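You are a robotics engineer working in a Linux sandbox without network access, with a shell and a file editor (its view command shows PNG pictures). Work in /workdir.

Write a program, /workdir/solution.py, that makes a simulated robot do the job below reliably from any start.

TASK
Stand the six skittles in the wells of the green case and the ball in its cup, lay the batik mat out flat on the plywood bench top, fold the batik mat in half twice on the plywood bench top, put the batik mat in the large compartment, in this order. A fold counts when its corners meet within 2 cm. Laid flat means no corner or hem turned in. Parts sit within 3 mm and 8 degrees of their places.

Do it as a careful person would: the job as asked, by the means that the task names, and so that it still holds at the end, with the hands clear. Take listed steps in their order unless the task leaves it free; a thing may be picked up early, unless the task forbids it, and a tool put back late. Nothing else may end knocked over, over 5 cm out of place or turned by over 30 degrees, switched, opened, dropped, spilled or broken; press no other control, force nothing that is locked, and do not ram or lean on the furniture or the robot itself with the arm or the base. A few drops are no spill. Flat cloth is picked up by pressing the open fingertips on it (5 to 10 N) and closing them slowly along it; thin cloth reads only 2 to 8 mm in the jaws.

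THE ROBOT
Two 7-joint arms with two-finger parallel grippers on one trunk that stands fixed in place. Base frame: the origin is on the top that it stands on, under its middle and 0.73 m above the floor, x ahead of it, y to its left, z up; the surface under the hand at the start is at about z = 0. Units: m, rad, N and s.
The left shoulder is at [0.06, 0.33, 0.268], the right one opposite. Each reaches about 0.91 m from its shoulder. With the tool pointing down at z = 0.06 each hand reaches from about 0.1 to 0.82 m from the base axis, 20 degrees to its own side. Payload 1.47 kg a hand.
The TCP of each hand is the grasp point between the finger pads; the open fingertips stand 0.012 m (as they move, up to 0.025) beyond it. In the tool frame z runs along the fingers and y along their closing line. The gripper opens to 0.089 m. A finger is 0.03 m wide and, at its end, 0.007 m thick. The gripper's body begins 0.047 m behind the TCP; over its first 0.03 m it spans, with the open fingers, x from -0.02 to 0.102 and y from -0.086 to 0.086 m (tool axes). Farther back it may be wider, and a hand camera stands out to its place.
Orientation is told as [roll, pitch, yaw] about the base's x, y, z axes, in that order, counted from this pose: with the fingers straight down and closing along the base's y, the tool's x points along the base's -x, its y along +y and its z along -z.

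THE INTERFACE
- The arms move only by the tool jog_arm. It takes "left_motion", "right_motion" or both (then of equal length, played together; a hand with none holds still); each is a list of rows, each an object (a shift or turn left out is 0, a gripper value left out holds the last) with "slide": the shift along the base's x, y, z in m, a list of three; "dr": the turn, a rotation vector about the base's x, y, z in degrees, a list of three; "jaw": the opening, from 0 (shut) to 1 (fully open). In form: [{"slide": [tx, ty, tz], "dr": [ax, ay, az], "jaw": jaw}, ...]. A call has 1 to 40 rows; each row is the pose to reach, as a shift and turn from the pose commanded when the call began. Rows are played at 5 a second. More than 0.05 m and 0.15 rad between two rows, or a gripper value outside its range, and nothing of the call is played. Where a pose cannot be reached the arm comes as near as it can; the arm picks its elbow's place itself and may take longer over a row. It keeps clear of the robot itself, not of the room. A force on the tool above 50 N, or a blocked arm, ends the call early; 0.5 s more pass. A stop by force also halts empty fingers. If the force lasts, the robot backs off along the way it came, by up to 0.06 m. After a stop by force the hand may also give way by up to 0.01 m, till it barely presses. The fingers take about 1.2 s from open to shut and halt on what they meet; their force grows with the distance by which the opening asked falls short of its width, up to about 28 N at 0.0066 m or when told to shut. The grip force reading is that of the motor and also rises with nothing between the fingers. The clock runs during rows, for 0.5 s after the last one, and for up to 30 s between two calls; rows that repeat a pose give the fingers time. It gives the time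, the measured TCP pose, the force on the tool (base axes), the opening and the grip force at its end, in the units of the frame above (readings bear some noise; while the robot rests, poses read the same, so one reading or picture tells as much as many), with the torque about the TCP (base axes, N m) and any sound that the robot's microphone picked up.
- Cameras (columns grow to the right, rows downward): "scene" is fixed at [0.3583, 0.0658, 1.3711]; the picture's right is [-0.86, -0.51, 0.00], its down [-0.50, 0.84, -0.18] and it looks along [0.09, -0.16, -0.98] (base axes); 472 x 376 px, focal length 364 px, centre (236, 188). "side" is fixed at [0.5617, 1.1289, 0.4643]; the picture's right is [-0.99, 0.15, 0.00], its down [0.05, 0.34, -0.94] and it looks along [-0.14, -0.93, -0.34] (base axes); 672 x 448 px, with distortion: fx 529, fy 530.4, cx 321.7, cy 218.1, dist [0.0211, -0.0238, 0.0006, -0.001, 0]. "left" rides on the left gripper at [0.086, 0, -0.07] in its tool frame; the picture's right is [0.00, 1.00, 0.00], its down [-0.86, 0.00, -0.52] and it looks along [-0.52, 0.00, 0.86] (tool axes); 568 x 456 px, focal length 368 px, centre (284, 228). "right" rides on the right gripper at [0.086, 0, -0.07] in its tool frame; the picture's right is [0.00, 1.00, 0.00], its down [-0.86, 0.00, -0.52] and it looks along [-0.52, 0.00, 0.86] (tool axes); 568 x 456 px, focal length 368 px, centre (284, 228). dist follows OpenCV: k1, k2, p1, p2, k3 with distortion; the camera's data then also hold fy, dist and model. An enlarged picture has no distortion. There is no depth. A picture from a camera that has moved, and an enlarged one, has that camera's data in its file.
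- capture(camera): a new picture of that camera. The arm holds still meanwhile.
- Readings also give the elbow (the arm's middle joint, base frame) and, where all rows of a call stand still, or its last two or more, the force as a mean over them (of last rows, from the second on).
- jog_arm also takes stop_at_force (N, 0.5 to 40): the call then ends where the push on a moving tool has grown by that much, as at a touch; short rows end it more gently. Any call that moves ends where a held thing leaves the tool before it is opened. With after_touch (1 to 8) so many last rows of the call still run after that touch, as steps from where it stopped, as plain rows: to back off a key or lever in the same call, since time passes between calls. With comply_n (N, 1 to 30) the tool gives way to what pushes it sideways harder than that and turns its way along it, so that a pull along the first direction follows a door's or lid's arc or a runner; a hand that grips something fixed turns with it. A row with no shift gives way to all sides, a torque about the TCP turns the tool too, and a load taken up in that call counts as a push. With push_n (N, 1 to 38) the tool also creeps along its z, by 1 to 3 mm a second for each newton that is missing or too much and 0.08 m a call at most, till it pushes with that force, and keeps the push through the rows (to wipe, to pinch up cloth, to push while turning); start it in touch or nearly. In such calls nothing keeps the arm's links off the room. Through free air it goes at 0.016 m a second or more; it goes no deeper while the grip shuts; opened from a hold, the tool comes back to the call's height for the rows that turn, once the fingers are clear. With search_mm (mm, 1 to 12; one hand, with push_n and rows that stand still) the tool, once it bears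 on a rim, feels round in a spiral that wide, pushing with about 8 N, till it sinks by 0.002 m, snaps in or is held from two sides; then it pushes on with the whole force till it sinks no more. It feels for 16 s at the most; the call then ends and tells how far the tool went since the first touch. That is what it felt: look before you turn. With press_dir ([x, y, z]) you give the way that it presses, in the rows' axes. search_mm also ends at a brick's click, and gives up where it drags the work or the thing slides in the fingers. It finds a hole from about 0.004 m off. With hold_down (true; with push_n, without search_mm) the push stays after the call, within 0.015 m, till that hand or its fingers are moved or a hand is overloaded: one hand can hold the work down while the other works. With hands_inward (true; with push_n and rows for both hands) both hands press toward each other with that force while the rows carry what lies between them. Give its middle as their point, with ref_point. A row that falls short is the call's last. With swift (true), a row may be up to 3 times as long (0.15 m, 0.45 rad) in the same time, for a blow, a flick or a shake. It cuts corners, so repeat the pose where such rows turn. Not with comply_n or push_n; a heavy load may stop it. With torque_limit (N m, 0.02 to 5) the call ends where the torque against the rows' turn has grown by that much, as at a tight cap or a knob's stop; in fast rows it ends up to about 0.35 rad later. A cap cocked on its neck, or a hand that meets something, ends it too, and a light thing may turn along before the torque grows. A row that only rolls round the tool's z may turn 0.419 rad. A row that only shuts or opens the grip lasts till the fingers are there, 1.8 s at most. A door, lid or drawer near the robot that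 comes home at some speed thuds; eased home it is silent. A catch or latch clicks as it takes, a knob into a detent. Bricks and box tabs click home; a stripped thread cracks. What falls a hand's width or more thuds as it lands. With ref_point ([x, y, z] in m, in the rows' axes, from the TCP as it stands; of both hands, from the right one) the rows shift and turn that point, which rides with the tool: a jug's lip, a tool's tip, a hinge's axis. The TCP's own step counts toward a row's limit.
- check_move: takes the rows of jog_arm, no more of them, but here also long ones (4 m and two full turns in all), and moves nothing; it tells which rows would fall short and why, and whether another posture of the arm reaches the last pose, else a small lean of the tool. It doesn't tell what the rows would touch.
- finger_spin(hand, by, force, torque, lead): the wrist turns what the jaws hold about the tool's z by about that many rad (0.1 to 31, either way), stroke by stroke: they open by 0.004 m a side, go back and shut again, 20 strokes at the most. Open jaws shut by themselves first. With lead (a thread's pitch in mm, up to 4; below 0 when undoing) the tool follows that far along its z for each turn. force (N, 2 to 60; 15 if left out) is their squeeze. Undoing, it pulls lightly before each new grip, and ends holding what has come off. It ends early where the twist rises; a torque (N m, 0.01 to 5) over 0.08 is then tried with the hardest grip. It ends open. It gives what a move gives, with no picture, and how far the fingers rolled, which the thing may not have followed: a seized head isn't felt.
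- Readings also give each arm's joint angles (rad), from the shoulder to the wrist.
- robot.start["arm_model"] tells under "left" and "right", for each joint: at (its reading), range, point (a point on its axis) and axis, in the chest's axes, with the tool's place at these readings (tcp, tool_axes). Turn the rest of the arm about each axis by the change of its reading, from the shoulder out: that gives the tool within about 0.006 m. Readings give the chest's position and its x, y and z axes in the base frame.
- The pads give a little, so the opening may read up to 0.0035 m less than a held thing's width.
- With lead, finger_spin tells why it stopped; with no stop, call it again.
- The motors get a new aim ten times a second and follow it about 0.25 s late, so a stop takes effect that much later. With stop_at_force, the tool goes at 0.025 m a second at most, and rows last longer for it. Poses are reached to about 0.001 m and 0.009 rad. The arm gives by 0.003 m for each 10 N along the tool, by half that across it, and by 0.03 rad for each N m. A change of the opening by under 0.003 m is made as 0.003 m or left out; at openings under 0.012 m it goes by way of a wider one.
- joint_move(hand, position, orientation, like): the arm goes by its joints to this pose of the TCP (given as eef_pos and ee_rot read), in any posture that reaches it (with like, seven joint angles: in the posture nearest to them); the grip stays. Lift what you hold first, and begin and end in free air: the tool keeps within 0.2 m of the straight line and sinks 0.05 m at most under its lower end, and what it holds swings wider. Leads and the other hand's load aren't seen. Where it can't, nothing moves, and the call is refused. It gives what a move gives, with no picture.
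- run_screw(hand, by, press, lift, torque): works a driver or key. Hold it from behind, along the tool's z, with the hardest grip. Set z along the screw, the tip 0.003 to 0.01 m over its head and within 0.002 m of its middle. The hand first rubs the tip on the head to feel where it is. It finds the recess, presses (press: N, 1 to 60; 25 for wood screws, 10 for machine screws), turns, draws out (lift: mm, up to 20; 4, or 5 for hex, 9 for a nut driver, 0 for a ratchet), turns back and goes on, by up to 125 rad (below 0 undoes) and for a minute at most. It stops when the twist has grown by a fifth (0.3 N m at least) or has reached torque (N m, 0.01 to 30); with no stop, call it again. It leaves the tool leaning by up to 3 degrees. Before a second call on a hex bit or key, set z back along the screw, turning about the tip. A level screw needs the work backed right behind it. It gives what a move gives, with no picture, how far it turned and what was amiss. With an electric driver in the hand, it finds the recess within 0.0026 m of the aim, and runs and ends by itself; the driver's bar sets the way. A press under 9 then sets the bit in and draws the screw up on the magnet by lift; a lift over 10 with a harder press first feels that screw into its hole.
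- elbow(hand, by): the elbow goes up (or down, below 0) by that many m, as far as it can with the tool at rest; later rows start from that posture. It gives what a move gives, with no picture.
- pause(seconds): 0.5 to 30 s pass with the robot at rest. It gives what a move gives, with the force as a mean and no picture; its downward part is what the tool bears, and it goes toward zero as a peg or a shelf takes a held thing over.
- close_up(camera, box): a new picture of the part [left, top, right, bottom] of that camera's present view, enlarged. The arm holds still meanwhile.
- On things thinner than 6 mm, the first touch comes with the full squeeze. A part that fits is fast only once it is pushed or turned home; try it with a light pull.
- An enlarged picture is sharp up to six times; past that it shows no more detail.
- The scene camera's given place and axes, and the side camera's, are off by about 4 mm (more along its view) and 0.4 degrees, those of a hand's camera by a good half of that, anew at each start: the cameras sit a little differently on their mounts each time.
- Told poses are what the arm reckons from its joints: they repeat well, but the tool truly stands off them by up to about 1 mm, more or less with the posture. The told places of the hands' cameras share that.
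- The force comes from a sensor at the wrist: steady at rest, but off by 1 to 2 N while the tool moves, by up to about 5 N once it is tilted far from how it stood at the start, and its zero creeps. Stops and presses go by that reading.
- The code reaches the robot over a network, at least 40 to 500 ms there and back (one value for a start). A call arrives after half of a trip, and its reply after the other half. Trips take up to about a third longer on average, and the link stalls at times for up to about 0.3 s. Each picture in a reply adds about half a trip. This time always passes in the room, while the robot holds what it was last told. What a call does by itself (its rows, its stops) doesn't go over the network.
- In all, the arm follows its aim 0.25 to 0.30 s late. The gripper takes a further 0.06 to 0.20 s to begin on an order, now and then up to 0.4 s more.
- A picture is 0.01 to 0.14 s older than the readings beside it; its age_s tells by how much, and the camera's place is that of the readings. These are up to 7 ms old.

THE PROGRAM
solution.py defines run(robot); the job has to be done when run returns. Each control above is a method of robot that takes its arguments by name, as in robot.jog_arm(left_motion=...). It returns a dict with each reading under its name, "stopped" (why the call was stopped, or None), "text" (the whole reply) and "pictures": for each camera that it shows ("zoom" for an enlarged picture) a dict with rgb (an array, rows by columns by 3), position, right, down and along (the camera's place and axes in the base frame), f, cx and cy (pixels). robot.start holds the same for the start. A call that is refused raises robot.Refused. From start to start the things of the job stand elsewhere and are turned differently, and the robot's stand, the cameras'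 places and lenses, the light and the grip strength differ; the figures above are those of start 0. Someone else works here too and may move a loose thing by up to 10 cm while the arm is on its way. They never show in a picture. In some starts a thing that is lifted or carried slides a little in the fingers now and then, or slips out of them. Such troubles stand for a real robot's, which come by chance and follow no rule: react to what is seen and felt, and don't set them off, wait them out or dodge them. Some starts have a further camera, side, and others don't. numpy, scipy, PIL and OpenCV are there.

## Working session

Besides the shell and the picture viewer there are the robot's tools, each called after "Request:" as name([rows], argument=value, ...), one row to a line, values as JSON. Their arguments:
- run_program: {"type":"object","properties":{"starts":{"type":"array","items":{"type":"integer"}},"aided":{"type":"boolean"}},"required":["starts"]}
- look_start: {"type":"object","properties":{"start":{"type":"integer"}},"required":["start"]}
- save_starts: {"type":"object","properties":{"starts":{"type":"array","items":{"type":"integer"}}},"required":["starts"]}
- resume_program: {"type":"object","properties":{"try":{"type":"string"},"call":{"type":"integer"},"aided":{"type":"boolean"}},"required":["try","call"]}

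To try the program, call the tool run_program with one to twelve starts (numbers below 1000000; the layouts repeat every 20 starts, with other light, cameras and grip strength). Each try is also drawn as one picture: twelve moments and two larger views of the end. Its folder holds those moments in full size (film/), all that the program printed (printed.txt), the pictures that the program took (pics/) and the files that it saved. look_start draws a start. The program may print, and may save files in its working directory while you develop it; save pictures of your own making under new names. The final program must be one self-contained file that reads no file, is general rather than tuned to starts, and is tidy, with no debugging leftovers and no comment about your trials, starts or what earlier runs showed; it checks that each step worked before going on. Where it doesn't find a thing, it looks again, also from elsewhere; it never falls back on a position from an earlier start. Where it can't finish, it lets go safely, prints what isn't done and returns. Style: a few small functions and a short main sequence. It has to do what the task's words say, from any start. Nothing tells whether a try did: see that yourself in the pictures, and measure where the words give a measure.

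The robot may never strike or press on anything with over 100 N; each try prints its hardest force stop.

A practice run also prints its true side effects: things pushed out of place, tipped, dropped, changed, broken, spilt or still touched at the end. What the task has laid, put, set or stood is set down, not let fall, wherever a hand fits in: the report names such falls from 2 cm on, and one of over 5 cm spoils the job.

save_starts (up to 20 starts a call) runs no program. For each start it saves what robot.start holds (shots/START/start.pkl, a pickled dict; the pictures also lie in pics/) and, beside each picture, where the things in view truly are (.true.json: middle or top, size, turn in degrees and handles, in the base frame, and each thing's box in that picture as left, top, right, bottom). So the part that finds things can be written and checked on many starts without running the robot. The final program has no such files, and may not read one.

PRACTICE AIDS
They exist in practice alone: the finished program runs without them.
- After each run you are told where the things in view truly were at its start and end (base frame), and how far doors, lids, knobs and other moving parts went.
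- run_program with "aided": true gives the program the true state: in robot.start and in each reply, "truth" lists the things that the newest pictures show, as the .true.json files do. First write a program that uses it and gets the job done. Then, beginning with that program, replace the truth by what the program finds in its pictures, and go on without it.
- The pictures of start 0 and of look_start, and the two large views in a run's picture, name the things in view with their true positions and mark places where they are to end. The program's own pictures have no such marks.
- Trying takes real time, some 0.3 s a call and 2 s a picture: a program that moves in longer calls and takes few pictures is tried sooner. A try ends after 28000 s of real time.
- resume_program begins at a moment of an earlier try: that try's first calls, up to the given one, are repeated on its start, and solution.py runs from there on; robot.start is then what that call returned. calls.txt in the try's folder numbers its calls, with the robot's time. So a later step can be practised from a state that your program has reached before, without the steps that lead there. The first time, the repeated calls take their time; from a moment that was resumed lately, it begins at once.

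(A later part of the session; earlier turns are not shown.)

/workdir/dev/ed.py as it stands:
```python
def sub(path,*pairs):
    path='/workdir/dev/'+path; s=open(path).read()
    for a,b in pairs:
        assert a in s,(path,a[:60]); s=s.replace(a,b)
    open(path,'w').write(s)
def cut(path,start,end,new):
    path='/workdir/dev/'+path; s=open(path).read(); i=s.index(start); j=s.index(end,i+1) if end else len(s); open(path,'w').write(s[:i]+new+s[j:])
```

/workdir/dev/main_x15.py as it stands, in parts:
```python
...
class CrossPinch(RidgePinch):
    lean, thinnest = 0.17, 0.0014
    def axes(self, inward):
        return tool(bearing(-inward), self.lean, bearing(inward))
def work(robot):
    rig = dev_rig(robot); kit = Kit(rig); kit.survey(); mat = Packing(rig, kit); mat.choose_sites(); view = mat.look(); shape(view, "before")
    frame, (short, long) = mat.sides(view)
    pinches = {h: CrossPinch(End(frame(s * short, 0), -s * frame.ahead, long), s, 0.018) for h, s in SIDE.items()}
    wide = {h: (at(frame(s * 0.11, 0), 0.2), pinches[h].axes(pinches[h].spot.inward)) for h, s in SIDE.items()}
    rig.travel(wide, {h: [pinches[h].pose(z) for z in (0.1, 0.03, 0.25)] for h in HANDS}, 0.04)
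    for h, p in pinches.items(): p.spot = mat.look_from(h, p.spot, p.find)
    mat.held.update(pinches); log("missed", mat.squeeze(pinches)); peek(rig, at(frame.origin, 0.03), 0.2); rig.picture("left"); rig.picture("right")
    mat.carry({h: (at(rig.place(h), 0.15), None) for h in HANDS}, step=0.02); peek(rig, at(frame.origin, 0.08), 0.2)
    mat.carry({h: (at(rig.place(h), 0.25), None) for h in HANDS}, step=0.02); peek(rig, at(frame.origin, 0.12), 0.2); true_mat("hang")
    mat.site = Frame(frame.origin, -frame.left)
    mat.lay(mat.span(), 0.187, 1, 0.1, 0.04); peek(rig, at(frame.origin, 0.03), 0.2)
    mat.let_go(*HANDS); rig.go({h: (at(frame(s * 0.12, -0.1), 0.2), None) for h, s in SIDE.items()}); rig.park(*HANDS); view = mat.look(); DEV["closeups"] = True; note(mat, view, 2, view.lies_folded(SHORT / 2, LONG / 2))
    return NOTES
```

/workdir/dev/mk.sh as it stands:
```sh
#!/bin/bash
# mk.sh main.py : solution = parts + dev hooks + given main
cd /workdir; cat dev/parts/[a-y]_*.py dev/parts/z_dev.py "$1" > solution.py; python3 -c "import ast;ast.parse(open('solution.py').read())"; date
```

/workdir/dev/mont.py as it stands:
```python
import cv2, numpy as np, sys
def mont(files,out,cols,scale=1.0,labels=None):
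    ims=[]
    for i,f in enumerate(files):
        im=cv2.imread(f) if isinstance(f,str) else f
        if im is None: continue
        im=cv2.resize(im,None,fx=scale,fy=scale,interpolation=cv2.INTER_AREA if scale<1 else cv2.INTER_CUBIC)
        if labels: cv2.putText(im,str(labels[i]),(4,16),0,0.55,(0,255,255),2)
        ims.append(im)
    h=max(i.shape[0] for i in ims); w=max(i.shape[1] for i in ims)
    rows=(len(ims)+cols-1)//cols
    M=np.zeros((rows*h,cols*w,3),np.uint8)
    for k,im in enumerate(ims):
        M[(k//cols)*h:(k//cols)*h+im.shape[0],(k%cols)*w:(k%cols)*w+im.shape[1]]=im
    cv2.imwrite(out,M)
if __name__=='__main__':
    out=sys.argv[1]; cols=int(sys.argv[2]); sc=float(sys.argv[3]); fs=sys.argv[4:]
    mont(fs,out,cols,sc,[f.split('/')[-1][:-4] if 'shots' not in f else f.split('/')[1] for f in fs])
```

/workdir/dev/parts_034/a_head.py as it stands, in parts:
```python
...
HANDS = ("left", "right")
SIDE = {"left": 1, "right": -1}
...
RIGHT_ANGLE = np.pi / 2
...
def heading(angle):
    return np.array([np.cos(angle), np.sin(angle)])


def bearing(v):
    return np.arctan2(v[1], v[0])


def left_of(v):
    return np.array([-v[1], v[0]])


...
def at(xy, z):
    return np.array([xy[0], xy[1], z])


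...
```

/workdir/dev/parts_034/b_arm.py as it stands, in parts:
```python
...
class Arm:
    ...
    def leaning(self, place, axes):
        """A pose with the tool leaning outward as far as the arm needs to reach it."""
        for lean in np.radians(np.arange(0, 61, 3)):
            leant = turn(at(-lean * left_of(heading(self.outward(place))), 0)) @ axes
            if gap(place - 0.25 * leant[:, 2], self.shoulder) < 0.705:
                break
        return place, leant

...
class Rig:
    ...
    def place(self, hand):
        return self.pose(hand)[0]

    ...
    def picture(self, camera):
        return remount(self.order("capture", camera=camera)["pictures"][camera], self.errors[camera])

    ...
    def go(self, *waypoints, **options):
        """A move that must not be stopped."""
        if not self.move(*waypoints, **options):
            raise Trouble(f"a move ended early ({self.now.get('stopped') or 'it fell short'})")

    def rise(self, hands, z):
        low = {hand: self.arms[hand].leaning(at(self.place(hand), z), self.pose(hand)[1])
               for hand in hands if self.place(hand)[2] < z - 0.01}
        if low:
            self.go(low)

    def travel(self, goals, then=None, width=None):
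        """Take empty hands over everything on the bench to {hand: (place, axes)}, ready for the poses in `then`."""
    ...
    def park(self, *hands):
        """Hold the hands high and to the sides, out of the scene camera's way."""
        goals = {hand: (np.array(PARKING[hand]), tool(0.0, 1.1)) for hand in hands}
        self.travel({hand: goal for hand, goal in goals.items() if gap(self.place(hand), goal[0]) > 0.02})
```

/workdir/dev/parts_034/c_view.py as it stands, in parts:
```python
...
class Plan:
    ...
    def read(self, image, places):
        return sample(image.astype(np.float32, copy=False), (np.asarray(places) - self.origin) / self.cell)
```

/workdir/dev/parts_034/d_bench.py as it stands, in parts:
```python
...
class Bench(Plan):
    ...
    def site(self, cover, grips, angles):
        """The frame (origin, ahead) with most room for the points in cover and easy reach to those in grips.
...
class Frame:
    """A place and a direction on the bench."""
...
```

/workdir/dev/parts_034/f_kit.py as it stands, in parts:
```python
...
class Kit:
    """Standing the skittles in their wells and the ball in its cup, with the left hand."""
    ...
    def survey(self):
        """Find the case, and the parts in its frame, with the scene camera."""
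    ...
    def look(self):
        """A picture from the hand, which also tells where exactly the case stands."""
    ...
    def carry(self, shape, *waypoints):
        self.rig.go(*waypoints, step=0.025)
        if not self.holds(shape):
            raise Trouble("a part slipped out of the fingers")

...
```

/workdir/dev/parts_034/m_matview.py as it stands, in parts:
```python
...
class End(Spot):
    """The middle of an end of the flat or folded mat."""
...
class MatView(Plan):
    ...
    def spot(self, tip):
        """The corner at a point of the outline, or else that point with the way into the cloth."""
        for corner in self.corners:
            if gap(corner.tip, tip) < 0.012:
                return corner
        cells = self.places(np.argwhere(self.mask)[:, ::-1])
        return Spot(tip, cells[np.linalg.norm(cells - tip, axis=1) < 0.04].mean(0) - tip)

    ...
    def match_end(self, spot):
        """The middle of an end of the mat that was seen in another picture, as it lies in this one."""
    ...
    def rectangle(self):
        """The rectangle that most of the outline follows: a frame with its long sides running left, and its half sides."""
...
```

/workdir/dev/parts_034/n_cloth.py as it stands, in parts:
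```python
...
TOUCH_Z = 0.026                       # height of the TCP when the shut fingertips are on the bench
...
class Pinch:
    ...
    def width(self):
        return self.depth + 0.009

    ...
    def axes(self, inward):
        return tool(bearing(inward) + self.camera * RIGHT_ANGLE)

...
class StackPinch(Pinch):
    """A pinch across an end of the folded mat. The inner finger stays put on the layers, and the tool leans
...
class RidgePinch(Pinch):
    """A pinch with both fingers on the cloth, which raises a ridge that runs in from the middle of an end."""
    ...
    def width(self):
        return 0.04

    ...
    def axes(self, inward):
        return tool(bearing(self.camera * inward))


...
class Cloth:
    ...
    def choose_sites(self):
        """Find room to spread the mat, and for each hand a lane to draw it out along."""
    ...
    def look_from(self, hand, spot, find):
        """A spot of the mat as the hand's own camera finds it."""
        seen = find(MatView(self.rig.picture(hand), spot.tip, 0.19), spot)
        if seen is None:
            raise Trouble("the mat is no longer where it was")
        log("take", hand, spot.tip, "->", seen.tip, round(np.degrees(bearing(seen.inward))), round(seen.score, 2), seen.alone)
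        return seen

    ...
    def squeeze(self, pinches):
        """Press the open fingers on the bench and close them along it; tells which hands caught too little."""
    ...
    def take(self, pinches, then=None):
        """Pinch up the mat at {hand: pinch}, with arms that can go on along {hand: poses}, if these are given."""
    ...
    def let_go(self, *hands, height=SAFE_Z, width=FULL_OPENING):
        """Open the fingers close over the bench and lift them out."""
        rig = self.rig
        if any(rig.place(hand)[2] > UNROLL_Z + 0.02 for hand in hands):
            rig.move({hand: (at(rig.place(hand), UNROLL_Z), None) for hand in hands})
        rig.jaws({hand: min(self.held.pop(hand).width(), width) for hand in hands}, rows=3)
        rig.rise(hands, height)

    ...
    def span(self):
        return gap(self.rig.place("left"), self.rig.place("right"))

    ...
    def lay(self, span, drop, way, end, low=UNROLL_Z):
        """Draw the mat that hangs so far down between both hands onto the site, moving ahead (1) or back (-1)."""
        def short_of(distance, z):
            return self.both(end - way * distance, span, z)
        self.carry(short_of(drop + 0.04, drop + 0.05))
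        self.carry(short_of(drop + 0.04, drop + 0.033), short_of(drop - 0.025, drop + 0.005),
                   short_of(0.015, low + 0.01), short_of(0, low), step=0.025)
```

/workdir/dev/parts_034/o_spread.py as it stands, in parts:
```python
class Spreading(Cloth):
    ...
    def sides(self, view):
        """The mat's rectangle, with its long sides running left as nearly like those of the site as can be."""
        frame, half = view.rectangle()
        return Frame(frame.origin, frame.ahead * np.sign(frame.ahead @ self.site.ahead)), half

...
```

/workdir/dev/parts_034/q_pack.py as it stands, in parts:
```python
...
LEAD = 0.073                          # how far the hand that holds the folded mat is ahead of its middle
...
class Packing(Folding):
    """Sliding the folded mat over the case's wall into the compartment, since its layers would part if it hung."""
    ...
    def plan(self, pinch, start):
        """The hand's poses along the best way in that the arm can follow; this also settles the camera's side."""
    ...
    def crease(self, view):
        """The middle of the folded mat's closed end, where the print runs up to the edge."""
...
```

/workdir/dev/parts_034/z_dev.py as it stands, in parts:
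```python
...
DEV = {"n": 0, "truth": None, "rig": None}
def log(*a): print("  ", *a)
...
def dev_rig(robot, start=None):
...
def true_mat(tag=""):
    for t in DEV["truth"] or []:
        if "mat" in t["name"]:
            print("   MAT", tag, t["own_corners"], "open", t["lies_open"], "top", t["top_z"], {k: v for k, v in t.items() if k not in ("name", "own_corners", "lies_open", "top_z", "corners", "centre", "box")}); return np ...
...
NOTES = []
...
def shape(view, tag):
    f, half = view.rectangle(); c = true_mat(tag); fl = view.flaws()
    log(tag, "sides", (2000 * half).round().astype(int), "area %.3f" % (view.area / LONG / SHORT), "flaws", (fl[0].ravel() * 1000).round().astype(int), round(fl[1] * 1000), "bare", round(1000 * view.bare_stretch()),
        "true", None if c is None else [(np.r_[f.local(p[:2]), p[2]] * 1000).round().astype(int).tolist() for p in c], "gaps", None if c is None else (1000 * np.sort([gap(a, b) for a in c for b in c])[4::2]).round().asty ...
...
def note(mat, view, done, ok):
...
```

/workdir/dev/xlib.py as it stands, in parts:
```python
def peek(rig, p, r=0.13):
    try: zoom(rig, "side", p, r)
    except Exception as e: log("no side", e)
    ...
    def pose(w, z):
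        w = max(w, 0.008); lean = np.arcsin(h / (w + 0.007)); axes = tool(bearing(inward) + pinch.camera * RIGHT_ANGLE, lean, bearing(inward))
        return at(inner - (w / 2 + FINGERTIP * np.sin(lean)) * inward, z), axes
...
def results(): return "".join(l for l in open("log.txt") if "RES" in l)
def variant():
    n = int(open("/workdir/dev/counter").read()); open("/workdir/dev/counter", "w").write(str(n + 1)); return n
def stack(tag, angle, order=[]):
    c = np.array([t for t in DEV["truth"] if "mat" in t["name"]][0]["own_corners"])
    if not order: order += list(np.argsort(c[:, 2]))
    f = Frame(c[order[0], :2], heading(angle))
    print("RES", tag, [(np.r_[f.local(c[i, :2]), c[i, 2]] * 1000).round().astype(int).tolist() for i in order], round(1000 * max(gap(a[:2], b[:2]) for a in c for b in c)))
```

Request:
resume_program(try="027_start30", call=252, aided=true)

```text
start 30: the program ran to its end; ended at 492 s after 40 calls; force stops 0; side effects: none; picture: runs/040_start30/film.png
truly, at the start (base frame, m): green game case middle [0.667, 0.127, 0.012], turned 172.0 degrees; red ball middle [0.556, 0.092, 0.02], turned 172.0 degrees; wooden skittle middle [0.755, 0.11, 0.041], turned 172.0 degrees; wooden skittle middle [0.687, 0.114, 0.041], turned 172.0 degrees; wooden skittle middle [0.621, 0.128, 0.041], turned 172.0 degrees; wooden skittle middle [0.738, 0.021, 0.041], turned 172.0 degrees; wooden skittle middle [0.672, 0.036, 0.041], turned 172.0 degrees; wooden skittle middle [0.604, 0.04, 0.041], turned 172.0 degrees; batik mat middle [0.438, 0.165, 0.021], its own corners [[0.494, 0.091, 0.001], [0.332, 0.145, 0.001], [0.384, 0.111, 0.019], [0.538, 0.197, 0.001]], 22% lying open; plywood bench top top [0.546, -0.058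, 0.0], turned -180.0 degrees; large compartment top [0.66, 0.079, 0.004], turned 172.0 degrees
truly, at the end (base frame, m): green game case middle [0.667, 0.127, 0.012], turned 172.0 degrees; red ball middle [0.577, 0.258, 0.024], turned -177.0 degrees; wooden skittle middle [0.787, 0.234, 0.041], turned 172.0 degrees; wooden skittle middle [0.748, 0.197, 0.041], turned 172.0 degrees; wooden skittle middle [0.678, 0.206, 0.041], turned 172.0 degrees; wooden skittle middle [0.609, 0.216, 0.041], turned 172.0 degrees; wooden skittle middle [0.649, 0.253, 0.041], turned 172.0 degrees; wooden skittle middle [0.718, 0.243, 0.041], turned 172.0 degrees; batik mat middle [0.668, 0.07, 0.008], its own corners [[0.59, 0.149, 0.018], [0.573, 0.146, 0.005], [0.579, 0.15, 0.005], [0.573, 0.139, 0.018]], 26% lying open; plywood bench top top [0.546, -0.058, 0.0], turned -180.0 degrees; large compartment top [0.66, 0.079, 0.004], turned 172.0 degrees
RES start [[0, 0, 1], [6, 6, 1], [-8, -4, 11], [-3, -7, 16]] 17
RES staged z0.040 [[0, 0, 1], [6, 7, 1], [-9, -3, 12], [-1, -5, 16]] 18
RES entry z0.085 [[0, 0, 1], [6, 7, 1], [-7, -6, 14], [6, 0, 15]] 19
RES entry z0.078 [[0, 0, 1], [6, 6, 1], [-2, -6, 14], [13, 3, 14]] 17
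RES entry z0.070 [[0, 0, 30], [6, 6, 29], [5, -7, 44], [21, 5, 41]] 21
RES entry z0.050 [[0, 0, 5], [5, 5, 5], [1, -7, 18], [16, 5, 18]] 20
RES end [[0, 0, 5], [5, 5, 5], [1, -7, 18], [16, 5, 18]] 20
```

Request:
resume_program(try="027_start30", call=252, aided=true)

```text
start 30: the program ran to its end; ended at 491 s after 40 calls; force stops 0; side effects: none; picture: runs/041_start30/film.png
truly, at the start (base frame, m): green game case middle [0.667, 0.127, 0.012], turned 172.0 degrees; red ball middle [0.556, 0.092, 0.02], turned 172.0 degrees; wooden skittle middle [0.755, 0.11, 0.041], turned 172.0 degrees; wooden skittle middle [0.687, 0.114, 0.041], turned 172.0 degrees; wooden skittle middle [0.621, 0.128, 0.041], turned 172.0 degrees; wooden skittle middle [0.738, 0.021, 0.041], turned 172.0 degrees; wooden skittle middle [0.672, 0.036, 0.041], turned 172.0 degrees; wooden skittle middle [0.604, 0.04, 0.041], turned 172.0 degrees; batik mat middle [0.438, 0.165, 0.021], its own corners [[0.494, 0.091, 0.001], [0.332, 0.145, 0.001], [0.384, 0.111, 0.019], [0.538, 0.197, 0.001]], 22% lying open; plywood bench top top [0.546, -0.058, 0.0], turned -180.0 degrees; large compartment top [0.66, 0.079, 0.004], turned 172.0 degrees
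truly, at the end (base frame, m): green game case middle [0.667, 0.127, 0.012], turned 172.0 degrees; red ball middle [0.577, 0.258, 0.024], turned -177.0 degrees; wooden skittle middle [0.787, 0.234, 0.041], turned 172.0 degrees; wooden skittle middle [0.748, 0.197, 0.041], turned 172.0 degrees; wooden skittle middle [0.678, 0.206, 0.041], turned 172.0 degrees; wooden skittle middle [0.609, 0.216, 0.041], turned 172.0 degrees; wooden skittle middle [0.649, 0.253, 0.041], turned 172.0 degrees; wooden skittle middle [0.718, 0.243, 0.041], turned 172.0 degrees; batik mat middle [0.666, 0.071, 0.008], its own corners [[0.589, 0.149, 0.018], [0.571, 0.147, 0.005], [0.577, 0.151, 0.005], [0.573, 0.14, 0.018]], 26% lying open; plywood bench top top [0.546, -0.058, 0.0], turned -180.0 degrees; large compartment top [0.66, 0.079, 0.004], turned 172.0 degrees
RES start [[0, 0, 1], [6, 6, 1], [-8, -4, 11], [-3, -7, 16]] 17
RES staged z0.040 [[0, 0, 1], [6, 6, 1], [-8, -4, 12], [-1, -6, 16]] 18
RES entry z0.061 [[0, 0, 1], [6, 7, 1], [-4, -7, 15], [10, 0, 15]] 17
RES entry z0.059 [[0, 0, 1], [6, 6, 1], [0, -6, 14], [14, 2, 15]] 16
RES entry z0.052 [[0, 0, 4], [0, 5, 15], [-6, -7, 27], [9, 4, 40]] 18
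RES entry z0.039 [[0, 0, 5], [5, 5, 5], [3, -7, 18], [18, 4, 18]] 18
RES end [[0, 0, 5], [5, 5, 5], [3, -7, 18], [18, 4, 18]] 18
```

```bash
cd /workdir; python3 dev/mont.py dev/m1.png 6 0.5 $(for r in $(ls -d runs/* | tail -2); do ls $r/pics/*zoom.png | tail -6 | head -5; ls $r/pics/*.png | tail -1; done)
```

```text
(no output)
```

View /workdir/dev/m1.png

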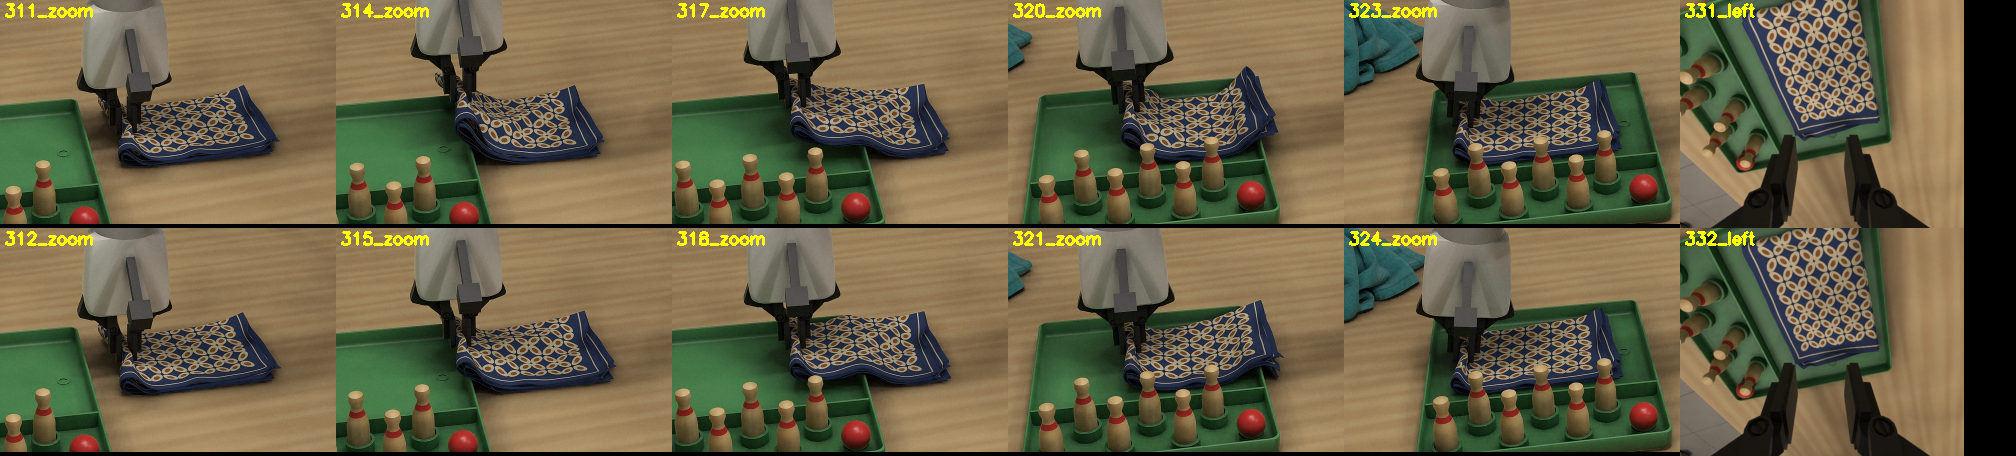

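```bash
cd /workdir/dev; cat > main_x17.py <<'E'
exec(open("/workdir/dev/xlib.py").read())
def work(robot):
    high, low, off, flip, stroke = VARIANTS[variant()]
    rig = dev_rig(robot); kit = Kit(rig); kit.survey(); mat = Packing(rig, kit); mat.choose_sites(); view = mat.look(); shape(view, "before")
    end = mat.crease(view); stack("start", bearing(-end.inward))
    if flip: end = End(end.tip + 0.203 * end.inward, -end.inward, end.half_width)
    a0 = bearing(-end.inward); side = left_of(heading(a0))
    def find(view, spot):
        e = view.match_end(End(spot.tip - off * side, spot.inward, end.half_width)); return End(e.tip + off * side, e.inward, e.half_width)
    pinch = StackPinch(End(end.tip + off * side, end.inward, end.half_width), 1, 0.036, 4); pinch.find = find
    mat.poses = lambda pinch, path: [rig.arms["left"].leaning(at(np.r_[x, y] + LEAD * heading(a) + off * left_of(heading(a)), np.interp(z, (0.04, 0.05, 0.07, 0.085), (0.04, low, (high + low) / 2, high))), pinch.axes(-heading(a))) for x, y, a, z in path]
    transfer, entry = mat.plan(pinch, np.r_[end.tip + (LEAD + 0.03) * end.inward, a0, 0.04])
    mat.take({"left": pinch}, {"left": [pinch.pose(0.02), *transfer, *entry]})
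    def snap(tag):
        peek(rig, at(rig.place("left"), 0.03) - 0.06 * at(heading(angle()), 0), 0.14); rig.picture("scene"); stack(tag + " z%.3f" % rig.place("left")[2], angle() + flip * np.pi)
    def angle(): return bearing(rig.pose("left")[1][:, 0]) - pinch.camera * RIGHT_ANGLE + np.pi
    mat.carry(*({"left": pose} for pose in transfer)); snap("staged")
    for part in np.array_split(np.arange(len(entry)), 4):
        mat.carry(*({"left": entry[i]} for i in part)); snap("entry")
    a = angle(); mat.let_go("left", width=0.033)
    if stroke:
        f = Frame(rig.place("left")[:2], heading(a)); axes = rig.pose("left")[1]
        for z in stroke:
            rig.go({"left": (at(f(-0.05, 0.035), 0.06), axes)}, {"left": (at(f(-0.05, 0.035), TOUCH_Z + 0.004 + z), axes)}, width=0.0, step=0.02)
            rig.go({"left": (at(f(-0.14, 0.035), TOUCH_Z + 0.004 + z), axes)}, step=0.01); rig.rise(["left"], 0.1); rig.picture("left"); stack(f"stroke {z}", a)
    rig.park("left"); view = mat.look(); stack("end", a + flip * np.pi); DEV["closeups"] = True; note(mat, view, 3, True)
    return results()
VARIANTS = [(0.07, 0.045, -0.02, 1, ()), (0.07, 0.045, 0.035, 0, ()), (0.15, 0.06, 0, 0, (0.009, 0.006, 0.003))]
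E
echo 0 > counter; ./mk.sh dev/main_x17.py
```

```text
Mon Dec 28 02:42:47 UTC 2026
```

Request:
resume_program(try="027_start30", call=252, aided=true)

```text
start 30: the program ran to its end; ended at 531 s after 50 calls; force stops 0; side effects: none; picture: runs/042_start30/film.png
truly, at the start (base frame, m): green game case middle [0.667, 0.127, 0.012], turned 172.0 degrees; red ball middle [0.556, 0.092, 0.02], turned 172.0 degrees; wooden skittle middle [0.755, 0.11, 0.041], turned 172.0 degrees; wooden skittle middle [0.687, 0.114, 0.041], turned 172.0 degrees; wooden skittle middle [0.621, 0.128, 0.041], turned 172.0 degrees; wooden skittle middle [0.738, 0.021, 0.041], turned 172.0 degrees; wooden skittle middle [0.672, 0.036, 0.041], turned 172.0 degrees; wooden skittle middle [0.604, 0.04, 0.041], turned 172.0 degrees; batik mat middle [0.438, 0.165, 0.021], its own corners [[0.494, 0.091, 0.001], [0.332, 0.145, 0.001], [0.384, 0.111, 0.019], [0.538, 0.197, 0.001]], 22% lying open; plywood bench top top [0.546, -0.058, 0.0], turned -180.0 degrees; large compartment top [0.66, 0.079, 0.004], turned 172.0 degrees
truly, at the end (base frame, m): green game case middle [0.667, 0.127, 0.012], turned 172.0 degrees; red ball middle [0.577, 0.258, 0.024], turned -177.0 degrees; wooden skittle middle [0.787, 0.234, 0.041], turned 172.0 degrees; wooden skittle middle [0.748, 0.197, 0.041], turned 172.0 degrees; wooden skittle middle [0.678, 0.206, 0.041], turned 172.0 degrees; wooden skittle middle [0.609, 0.216, 0.041], turned 172.0 degrees; wooden skittle middle [0.649, 0.253, 0.041], turned 172.0 degrees; wooden skittle middle [0.718, 0.243, 0.041], turned 172.0 degrees; batik mat middle [0.362, 0.034, 0.005], its own corners [[0.36, 0.158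, 0.001], [0.385, 0.133, 0.001], [0.391, 0.135, 0.001], [0.365, 0.143, 0.001]], 26% lying open; plywood bench top top [0.546, -0.058, 0.0], turned -180.0 degrees; large compartment top [0.66, 0.079, 0.004], turned 172.0 degrees
Trouble('the mat could not be pinched')
```

Request:
resume_program(try="027_start30", call=252, aided=true)

```text
start 30: the program ran to its end; ended at 489 s after 40 calls; force stops 0; side effects: none; picture: runs/043_start30/film.png
truly, at the start (base frame, m): green game case middle [0.667, 0.127, 0.012], turned 172.0 degrees; red ball middle [0.556, 0.092, 0.02], turned 172.0 degrees; wooden skittle middle [0.755, 0.11, 0.041], turned 172.0 degrees; wooden skittle middle [0.687, 0.114, 0.041], turned 172.0 degrees; wooden skittle middle [0.621, 0.128, 0.041], turned 172.0 degrees; wooden skittle middle [0.738, 0.021, 0.041], turned 172.0 degrees; wooden skittle middle [0.672, 0.036, 0.041], turned 172.0 degrees; wooden skittle middle [0.604, 0.04, 0.041], turned 172.0 degrees; batik mat middle [0.438, 0.165, 0.021], its own corners [[0.494, 0.091, 0.001], [0.332, 0.145, 0.001], [0.384, 0.111, 0.019], [0.538, 0.197, 0.001]], 22% lying open; plywood bench top top [0.546, -0.058, 0.0], turned -180.0 degrees; large compartment top [0.66, 0.079, 0.004], turned 172.0 degrees
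truly, at the end (base frame, m): green game case middle [0.667, 0.127, 0.012], turned 172.0 degrees; red ball middle [0.577, 0.258, 0.024], turned -177.0 degrees; wooden skittle middle [0.787, 0.234, 0.041], turned 172.0 degrees; wooden skittle middle [0.748, 0.197, 0.041], turned 172.0 degrees; wooden skittle middle [0.678, 0.206, 0.041], turned 172.0 degrees; wooden skittle middle [0.609, 0.216, 0.041], turned 172.0 degrees; wooden skittle middle [0.649, 0.253, 0.041], turned 172.0 degrees; wooden skittle middle [0.718, 0.243, 0.041], turned 172.0 degrees; batik mat middle [0.66, 0.075, 0.008], its own corners [[0.6, 0.168, 0.019], [0.584, 0.168, 0.005], [0.591, 0.171, 0.005], [0.584, 0.164, 0.018]], 26% lying open; plywood bench top top [0.546, -0.058, 0.0], turned -180.0 degrees; large compartment top [0.66, 0.079, 0.004], turned 172.0 degrees
RES start [[0, 0, 1], [6, 6, 1], [-8, -4, 11], [-3, -7, 16]] 17
RES staged z0.040 [[0, 0, 1], [6, 6, 1], [-10, -3, 11], [-3, -6, 16]] 18
RES entry z0.070 [[0, 0, 1], [7, 5, 1], [-3, -2, 13], [11, 2, 16]] 14
RES entry z0.066 [[0, 0, 1], [6, 5, 1], [-1, -2, 14], [14, 3, 16]] 15
RES entry z0.059 [[0, 0, 20], [7, 6, 23], [1, -3, 35], [19, 5, 40]] 19
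RES entry z0.044 [[0, 0, 5], [7, 4, 5], [1, -4, 18], [16, 2, 19]] 16
RES end [[0, 0, 5], [7, 4, 5], [1, -4, 18], [16, 2, 19]] 16
```

Request:
resume_program(try="027_start30", call=252, aided=true)

```text
start 30: the program ran to its end; ended at 514 s after 53 calls; force stops 0; side effects: none; picture: runs/044_start30/film.png
truly, at the start (base frame, m): green game case middle [0.667, 0.127, 0.012], turned 172.0 degrees; red ball middle [0.556, 0.092, 0.02], turned 172.0 degrees; wooden skittle middle [0.755, 0.11, 0.041], turned 172.0 degrees; wooden skittle middle [0.687, 0.114, 0.041], turned 172.0 degrees; wooden skittle middle [0.621, 0.128, 0.041], turned 172.0 degrees; wooden skittle middle [0.738, 0.021, 0.041], turned 172.0 degrees; wooden skittle middle [0.672, 0.036, 0.041], turned 172.0 degrees; wooden skittle middle [0.604, 0.04, 0.041], turned 172.0 degrees; batik mat middle [0.438, 0.165, 0.021], its own corners [[0.494, 0.091, 0.001], [0.332, 0.145, 0.001], [0.384, 0.111, 0.019], [0.538, 0.197, 0.001]], 22% lying open; plywood bench top top [0.546, -0.058, 0.0], turned -180.0 degrees; large compartment top [0.66, 0.079, 0.004], turned 172.0 degrees
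truly, at the end (base frame, m): green game case middle [0.667, 0.127, 0.012], turned 172.0 degrees; red ball middle [0.577, 0.258, 0.024], turned -177.0 degrees; wooden skittle middle [0.787, 0.234, 0.041], turned 172.0 degrees; wooden skittle middle [0.748, 0.197, 0.041], turned 172.0 degrees; wooden skittle middle [0.678, 0.206, 0.041], turned 172.0 degrees; wooden skittle middle [0.609, 0.216, 0.041], turned 172.0 degrees; wooden skittle middle [0.649, 0.253, 0.041], turned 172.0 degrees; wooden skittle middle [0.718, 0.243, 0.041], turned 172.0 degrees; batik mat middle [0.642, 0.072, 0.011], its own corners [[0.54, 0.137, 0.016], [0.574, 0.144, 0.005], [0.571, 0.143, 0.006], [0.534, 0.122, 0.005]], 25% lying open; plywood bench top top [0.546, -0.058, 0.0], turned -180.0 degrees; large compartment top [0.66, 0.079, 0.004], turned 172.0 degrees
RES start [[0, 0, 1], [6, 6, 1], [-8, -4, 11], [-3, -7, 16]] 17
RES staged z0.040 [[0, 0, 1], [6, 7, 1], [-9, -4, 12], [-1, -5, 16]] 18
RES entry z0.150 [[0, 0, 1], [7, 5, 2], [-5, -6, 14], [10, -1, 14]] 17
RES entry z0.133 [[0, 0, 1], [6, 7, 1], [-5, -6, 13], [11, 5, 12]] 20
RES entry z0.112 [[0, 0, 21], [2, 4, 20], [0, -10, 35], [12, 5, 25]] 19
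RES entry z0.059 [[0, 0, 5], [4, 4, 6], [-3, -9, 19], [14, 5, 16]] 22
RES stroke 0.009 [[0, 0, 5], [4, 4, 6], [-3, -9, 19], [15, 4, 16]] 22
RES stroke 0.006 [[0, 0, 5], [4, 4, 6], [-3, -9, 19], [12, 3, 18]] 19
RES stroke 0.003 [[0, 0, 5], [-3, -1, 6], [-36, -27, 5], [-33, -12, 16]] 46
RES end [[0, 0, 5], [-3, -1, 6], [-36, -27, 5], [-33, -12, 16]] 46
```

```bash
cd /workdir; python3 dev/mont.py dev/m1.png 6 0.5 $(for r in $(ls -d runs/* | tail -3); do ls $r/pics/*zoom.png | tail -6 | head -5; ls $r/pics/*.png | tail -1; done)
```

```text
(no output)
```

View /workdir/dev/m1.png

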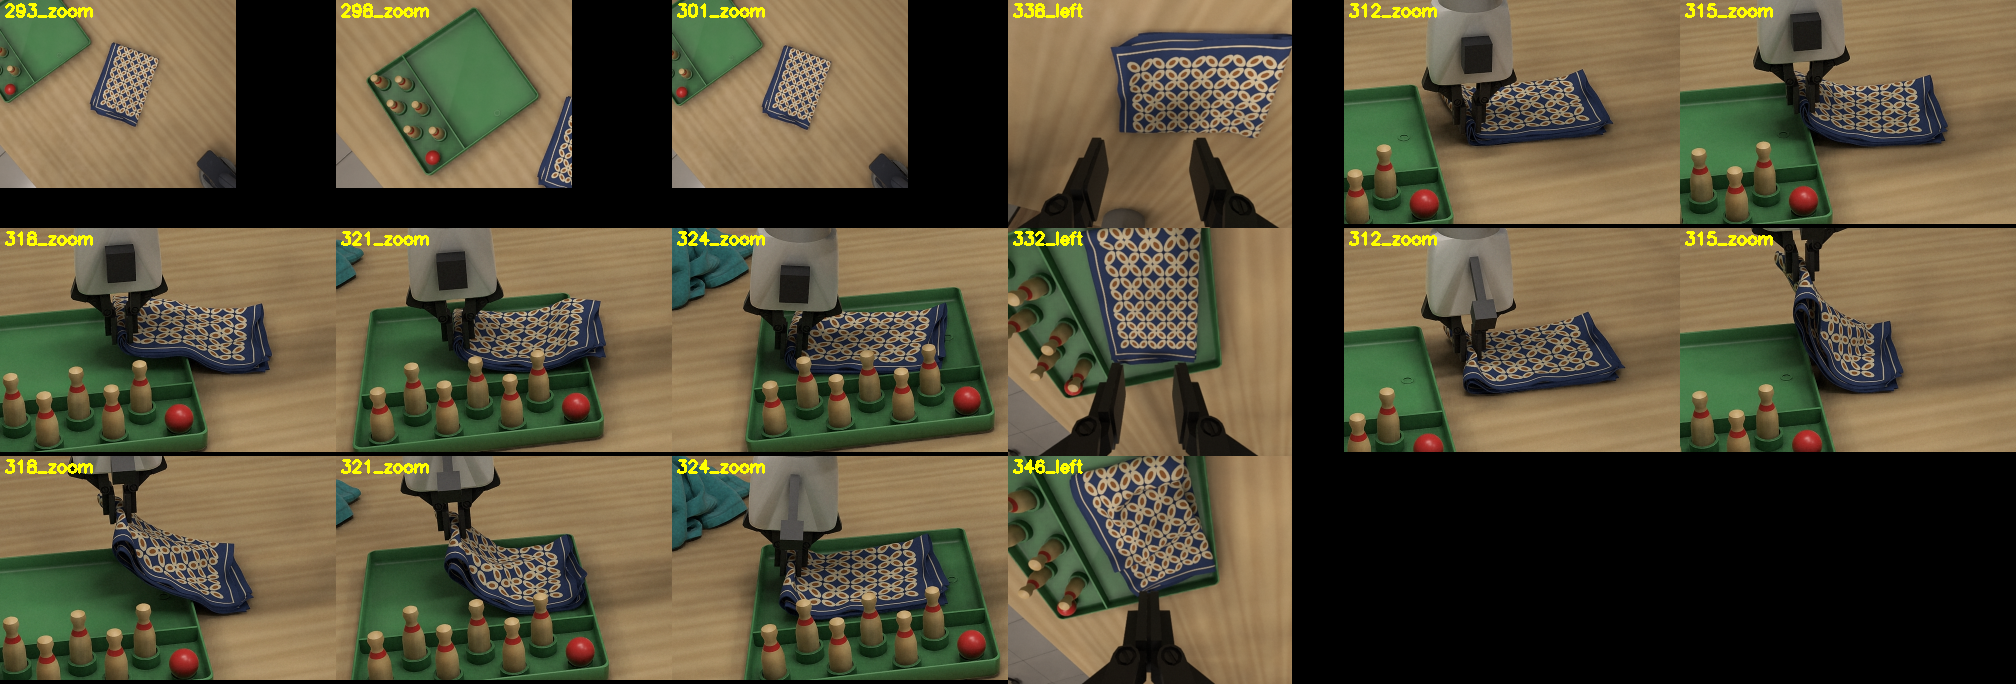

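```bash
cd /workdir/dev; cat > main_x18.py <<'E'
exec(open("/workdir/dev/xlib.py").read())
def fold(mat, frame, half_span, drop, cameras, site, way, width, bias):
    rig = mat.rig
    pinches = {h: RidgePinch(End(frame(0, s * half_span), -s * frame.left, drop), cameras[h], 0.024) for h, s in SIDE.items()}
    for p in pinches.values(): p.offset = -way * bias * frame.ahead; p.width = lambda: width
    rig.travel({h: (at(frame(0, s * max(half_span, 0.12)), 0.2), pinches[h].pose(0)[1]) for h, s in SIDE.items()}, {h: [pinches[h].pose(z) for z in (0.1, 0.03, 0.25)] for h in HANDS}, 0.04)
    for h, p in pinches.items(): p.spot = mat.look_from(h, p.spot, p.find)
    mat.held.update(pinches); log("missed", mat.squeeze(pinches)); peek(rig, at(frame.origin, 0.03), 0.2)
    mat.carry({h: (at(rig.place(h), drop + 0.03), None) for h in HANDS}, step=0.02); peek(rig, at(frame.origin, 0.1), 0.2); true_mat("hang")
    mat.site = site
    mat.lay(mat.span() - 0.002, drop - 0.018, way, way * (drop / 2 - 0.03), 0.036); peek(rig, at(frame.origin, 0.03), 0.2)
    mat.let_go(*HANDS); rig.go({h: (at(site(0, s * 0.13), 0.2), None) for h, s in SIDE.items()}); rig.park(*HANDS)
def work(robot):
    rig = dev_rig(robot); kit = Kit(rig); kit.survey(); mat = Packing(rig, kit); mat.choose_sites(); view = mat.look(); shape(view, "before"); home = mat.site
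    frame, (short, long) = mat.sides(view)
    fold(mat, Frame(frame.origin, -frame.left), short, long, {"left": -1, "right": 1}, Frame(home.origin + (0, 0.04), heading(np.radians(-85))), 1, 0.04, 0.0035)
    view = mat.look(); note(mat, view, 1, True)
    frame, (short, long) = view.rectangle(); frame = Frame(frame.origin, frame.left * np.sign(frame.left[0]))
    fold(mat, frame, short, long, {"left": -1, "right": -1}, frame, -1, 0.05, 0.005)
    view = mat.look(); DEV["closeups"] = True; note(mat, view, 2, True)
    return NOTES
E
./mk.sh dev/main_x18.py
```

```text
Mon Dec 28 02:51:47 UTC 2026
```

Request:
resume_program(try="027_start30", call=217, aided=true)

```text
start 30: the program ran to its end; ended at 490 s after 60 calls; force stops 0; side effects: none; picture: runs/045_start30/film.png
truly, at the start (base frame, m): green game case middle [0.667, 0.127, 0.012], turned 172.0 degrees; red ball middle [0.556, 0.092, 0.02], turned 172.0 degrees; wooden skittle middle [0.755, 0.11, 0.041], turned 172.0 degrees; wooden skittle middle [0.687, 0.114, 0.041], turned 172.0 degrees; wooden skittle middle [0.621, 0.128, 0.041], turned 172.0 degrees; wooden skittle middle [0.738, 0.021, 0.041], turned 172.0 degrees; wooden skittle middle [0.672, 0.036, 0.041], turned 172.0 degrees; wooden skittle middle [0.604, 0.04, 0.041], turned 172.0 degrees; batik mat middle [0.438, 0.165, 0.021], its own corners [[0.494, 0.091, 0.001], [0.332, 0.145, 0.001], [0.384, 0.111, 0.019], [0.538, 0.197, 0.001]], 22% lying open; plywood bench top top [0.546, -0.058, 0.0], turned -180.0 degrees; large compartment top [0.66, 0.079, 0.004], turned 172.0 degrees
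truly, at the end (base frame, m): green game case middle [0.667, 0.127, 0.012], turned 172.0 degrees; red ball middle [0.577, 0.258, 0.024], turned -177.0 degrees; wooden skittle middle [0.787, 0.234, 0.041], turned 172.0 degrees; wooden skittle middle [0.748, 0.197, 0.041], turned 172.0 degrees; wooden skittle middle [0.678, 0.206, 0.041], turned 172.0 degrees; wooden skittle middle [0.609, 0.216, 0.041], turned 172.0 degrees; wooden skittle middle [0.649, 0.253, 0.041], turned 172.0 degrees; wooden skittle middle [0.718, 0.243, 0.041], turned 172.0 degrees; batik mat middle [0.414, -0.077, 0.014], its own corners [[0.481, -0.037, 0.001], [0.373, 0.041, 0.002], [0.478, 0.028, 0.001], [0.509, -0.031, 0.019]], 27% lying open; plywood bench top top [0.546, -0.058, 0.0], turned -180.0 degrees; large compartment top [0.66, 0.079, 0.004], turned 172.0 degrees
['F52/52', 'G155/154']
```

```bash
cd /workdir; R=$(ls -d runs/* | tail -1); grep -E "take|hang|   step|before|missed|call|Trouble" $R/log.txt | cut -c1-200; grep -E "jog_a" $R/log.txt | sed 's/ r\[[^]]*\]//g; s/ c0[^ ]* s[^ ]*//g' | awk 'NR%2' | cut -c1-130 | tail -14; python3 dev/mont.py dev/m1.png 5 0.6 $(ls $R/pics/*zoom.png | tail -8; ls $R/pics/*.png | tail -1)
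```

```text
   MAT before [[0.354, -0.333, 0.007], [0.186, 0.043, 0.001], [0.455, 0.15, 0.001], [0.608, -0.224, 0.003]] open 0.98 top 0.013 {}
   before sides [289 403] area 0.981 flaws [8 3 5 4] 9 bare 9 true [[-139, -197, 7], [-146, 215, 1], [143, 208, 1], [137, -196, 3]] gaps [276 289 404 412 493 499]
   take left [ 0.538 -0.04 ] -> [ 0.526 -0.033] -157 0.0 False
   take right [ 0.272 -0.154] -> [ 0.269 -0.159] 23 0.0 False
   missed []
   MAT hang [[0.285, -0.184, 0.036], [0.286, -0.131, 0.001], [0.534, -0.001, 0.037], [0.51, -0.041, 0.002]] open 0.09 top 0.222 {}
   step1 sides [202 314] area 0.519 flaws [16  6 25 23] 21 bare 285 true [[84, 168, 1], [123, 133, 1], [83, -150, 29], [109, -112, 5]] gaps [ 52  52 245 281 287 319]
   call 31
   take left [0.391 0.047] -> [0.39  0.049] -85 0.0 False
   take right [ 0.41  -0.154] -> [ 0.401 -0.149] 95 0.0 False
   missed []
   MAT hang [[0.352, -0.033, 0.001], [0.384, 0.051, 0.053], [0.405, 0.031, 0.03], [0.417, -0.012, 0.004]] open 0.11 top 0.183 {}
   step2 sides [194 173] area 0.258 flaws [19 18 37  0] 35 bare 318 true [[39, -51, 1], [111, 61, 2], [104, -44, 1], [46, -78, 19]] gaps [ 34  65  69 106 133 155]
   call 54
#8 t393.2 jog_a L [ 0.538 -0.04   0.199] F[0.3, -0.1, -0.3] o40.0 R [ 0.272 -0.154  0.2  ] F[0.1, 0.3, 0.3] o40.0
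#12 t397.9 jog_a L [ 0.503 -0.038  0.031] F[0.1, -0.1, -0.1] o40.0 R [ 0.29  -0.147  0.029] F[-0.2, 0.3, 0.4] o40.0
#14 t409.0 jog_a L [ 0.505 -0.04   0.026] F[-0.9, 1.5, 6.7] o3.2 R [ 0.291 -0.147  0.026] F[-0.1, 0.1, 5.9] o2.3
#19 t414.8 jog_a L [ 0.503 -0.039  0.232] F[0.4, 0.1, -0.6] o2.9 R [ 0.289 -0.147  0.231] F[0.3, 0.7, -0.2] o2.3
#23 t423.8 jog_a L [ 0.514 -0.13   0.036] F[0.1, 0.0, -0.1] o2.9 R [ 0.278 -0.15   0.036] F[-0.3, 0.2, 0.4] o2.3
#26 t427.9 jog_a L [ 0.514 -0.13   0.189] F[-0.1, -0.3, -0.7] o40.0 R [ 0.277 -0.15   0.19 ] F[-0.1, 0.8, 0.3] o40.3
#34 t446.4 jog_a L [0.389 0.066 0.201] F[0.2, 0.2, -0.1] o40.0 R [ 0.412 -0.172  0.2  ] F[0.0, 0.4, 0.1] o40.3
#38 t450.9 jog_a L [0.397 0.026 0.03 ] F[0.1, 0.0, -0.1] o50.0 R [ 0.403 -0.125  0.03 ] F[0.0, 0.2, 0.4] o50.4
#40 t458.8 jog_a L [0.399 0.024 0.027] F[-0.5, 0.0, 7.0] o10.8 R [ 0.405 -0.124  0.027] F[-0.4, 1.7, 6.7] o3.2
#43 t462.5 jog_a L [0.397 0.026 0.187] F[0.3, -1.6, -0.7] o10.4 R [ 0.404 -0.125  0.187] F[-0.2, 1.6, -0.1] o3.2
#46 t469.0 jog_a L [0.345 0.016 0.036] F[0.5, 0.1, -0.3] o10.4 R [ 0.361 -0.132  0.037] F[-0.4, 0.5, 0.5] o3.2
#49 t473.5 jog_a L [0.346 0.017 0.19 ] F[0.5, 0.1, -0.7] o50.4 R [ 0.361 -0.132  0.19 ] F[0.0, 0.3, 0.4] o50.0
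```

View /workdir/dev/m1.png

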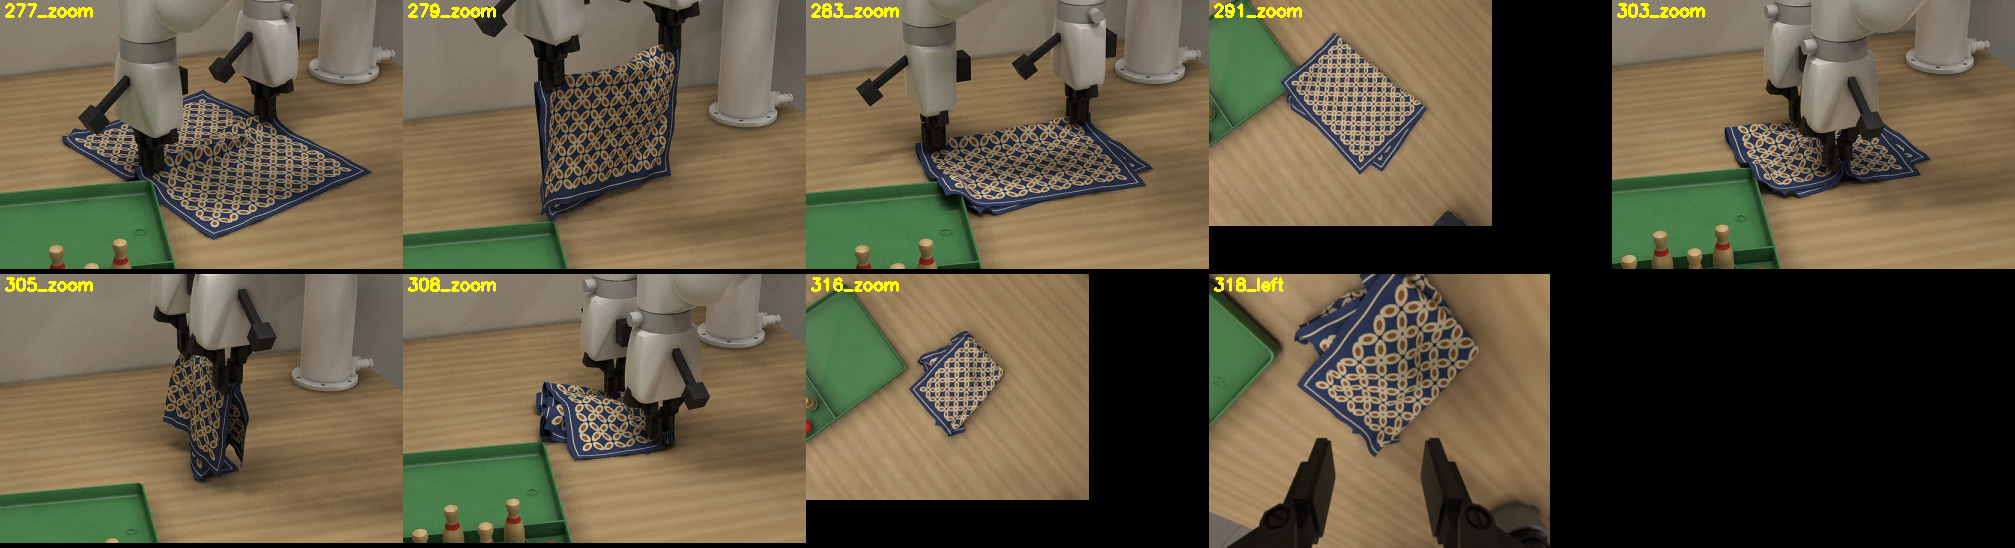

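```bash
cd /workdir/dev; cat >> xlib.py <<'E'
def ready(robot):
    rig = dev_rig(robot); kit = Kit(rig); kit.survey()
    t = [t for t in DEV["truth"] if "case" in t["name"]][0]
    rig.errors["scene"] = np.array([rig.scene[a] for a in ("right", "down", "along")]) @ at(t["centre"][:2] - kit.case.origin, 0)
    kit.case = Frame(t["centre"][:2], kit.case.ahead)
    mat = Packing(rig, kit); mat.choose_sites(); view = mat.look(); shape(view, "before")
    return rig, kit, mat, view
E
python3 - <<'E'
from ed import *
sub('main_x18.py',('    for h, p in pinches.items(): p.spot = mat.look_from(h, p.spot, p.find)\n',''),
 ('rig = dev_rig(robot); kit = Kit(rig); kit.survey(); mat = Packing(rig, kit); mat.choose_sites(); view = mat.look(); shape(view, "before"); home','rig, kit, mat, view = ready(robot); home'),
 ('home.origin + (0, 0.04)','home.origin + (0, 0.0)'))
sub('main_x15.py',('    for h, p in pinches.items(): p.spot = mat.look_from(h, p.spot, p.find)\n',''),
 ('rig = dev_rig(robot); kit = Kit(rig); kit.survey(); mat = Packing(rig, kit); mat.choose_sites(); view = mat.look(); shape(view, "before")','rig, kit, mat, view = ready(robot)'),
 ('    def axes(self','    def width(self): return 0.05\n    def axes(self'),('frame(s * 0.12, -0.1), 0.2','frame(s * 0.1, -0.02), 0.2'),('; rig.picture("left"); rig.picture("right")',''))
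E
./mk.sh dev/main_x18.py
```

```text
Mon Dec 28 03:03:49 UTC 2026
```

Request:
resume_program(try="027_start30", call=217, aided=true)

```text
start 30: the program ran to its end; ended at 483 s after 56 calls; force stops 0; side effects: none; picture: runs/046_start30/film.png
truly, at the start (base frame, m): green game case middle [0.667, 0.127, 0.012], turned 172.0 degrees; red ball middle [0.556, 0.092, 0.02], turned 172.0 degrees; wooden skittle middle [0.755, 0.11, 0.041], turned 172.0 degrees; wooden skittle middle [0.687, 0.114, 0.041], turned 172.0 degrees; wooden skittle middle [0.621, 0.128, 0.041], turned 172.0 degrees; wooden skittle middle [0.738, 0.021, 0.041], turned 172.0 degrees; wooden skittle middle [0.672, 0.036, 0.041], turned 172.0 degrees; wooden skittle middle [0.604, 0.04, 0.041], turned 172.0 degrees; batik mat middle [0.438, 0.165, 0.021], its own corners [[0.494, 0.091, 0.001], [0.332, 0.145, 0.001], [0.384, 0.111, 0.019], [0.538, 0.197, 0.001]], 22% lying open; plywood bench top top [0.546, -0.058, 0.0], turned -180.0 degrees; large compartment top [0.66, 0.079, 0.004], turned 172.0 degrees
truly, at the end (base frame, m): green game case middle [0.667, 0.127, 0.012], turned 172.0 degrees; red ball middle [0.577, 0.258, 0.024], turned -177.0 degrees; wooden skittle middle [0.787, 0.234, 0.041], turned 172.0 degrees; wooden skittle middle [0.748, 0.197, 0.041], turned 172.0 degrees; wooden skittle middle [0.678, 0.206, 0.041], turned 172.0 degrees; wooden skittle middle [0.609, 0.216, 0.041], turned 172.0 degrees; wooden skittle middle [0.649, 0.253, 0.041], turned 172.0 degrees; wooden skittle middle [0.718, 0.243, 0.041], turned 172.0 degrees; batik mat middle [0.41, -0.097, 0.012], its own corners [[0.407, -0.049, 0.001], [0.442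, 0.024, 0.003], [0.461, 0.006, 0.024], [0.5, -0.075, 0.003]], 26% lying open; plywood bench top top [0.546, -0.058, 0.0], turned -180.0 degrees; large compartment top [0.66, 0.079, 0.004], turned 172.0 degrees
['F39/32', 'G115/115']
```

```bash
cd /workdir; dev/mk.sh dev/main_x15.py
```

```text
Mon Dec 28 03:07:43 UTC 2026
```

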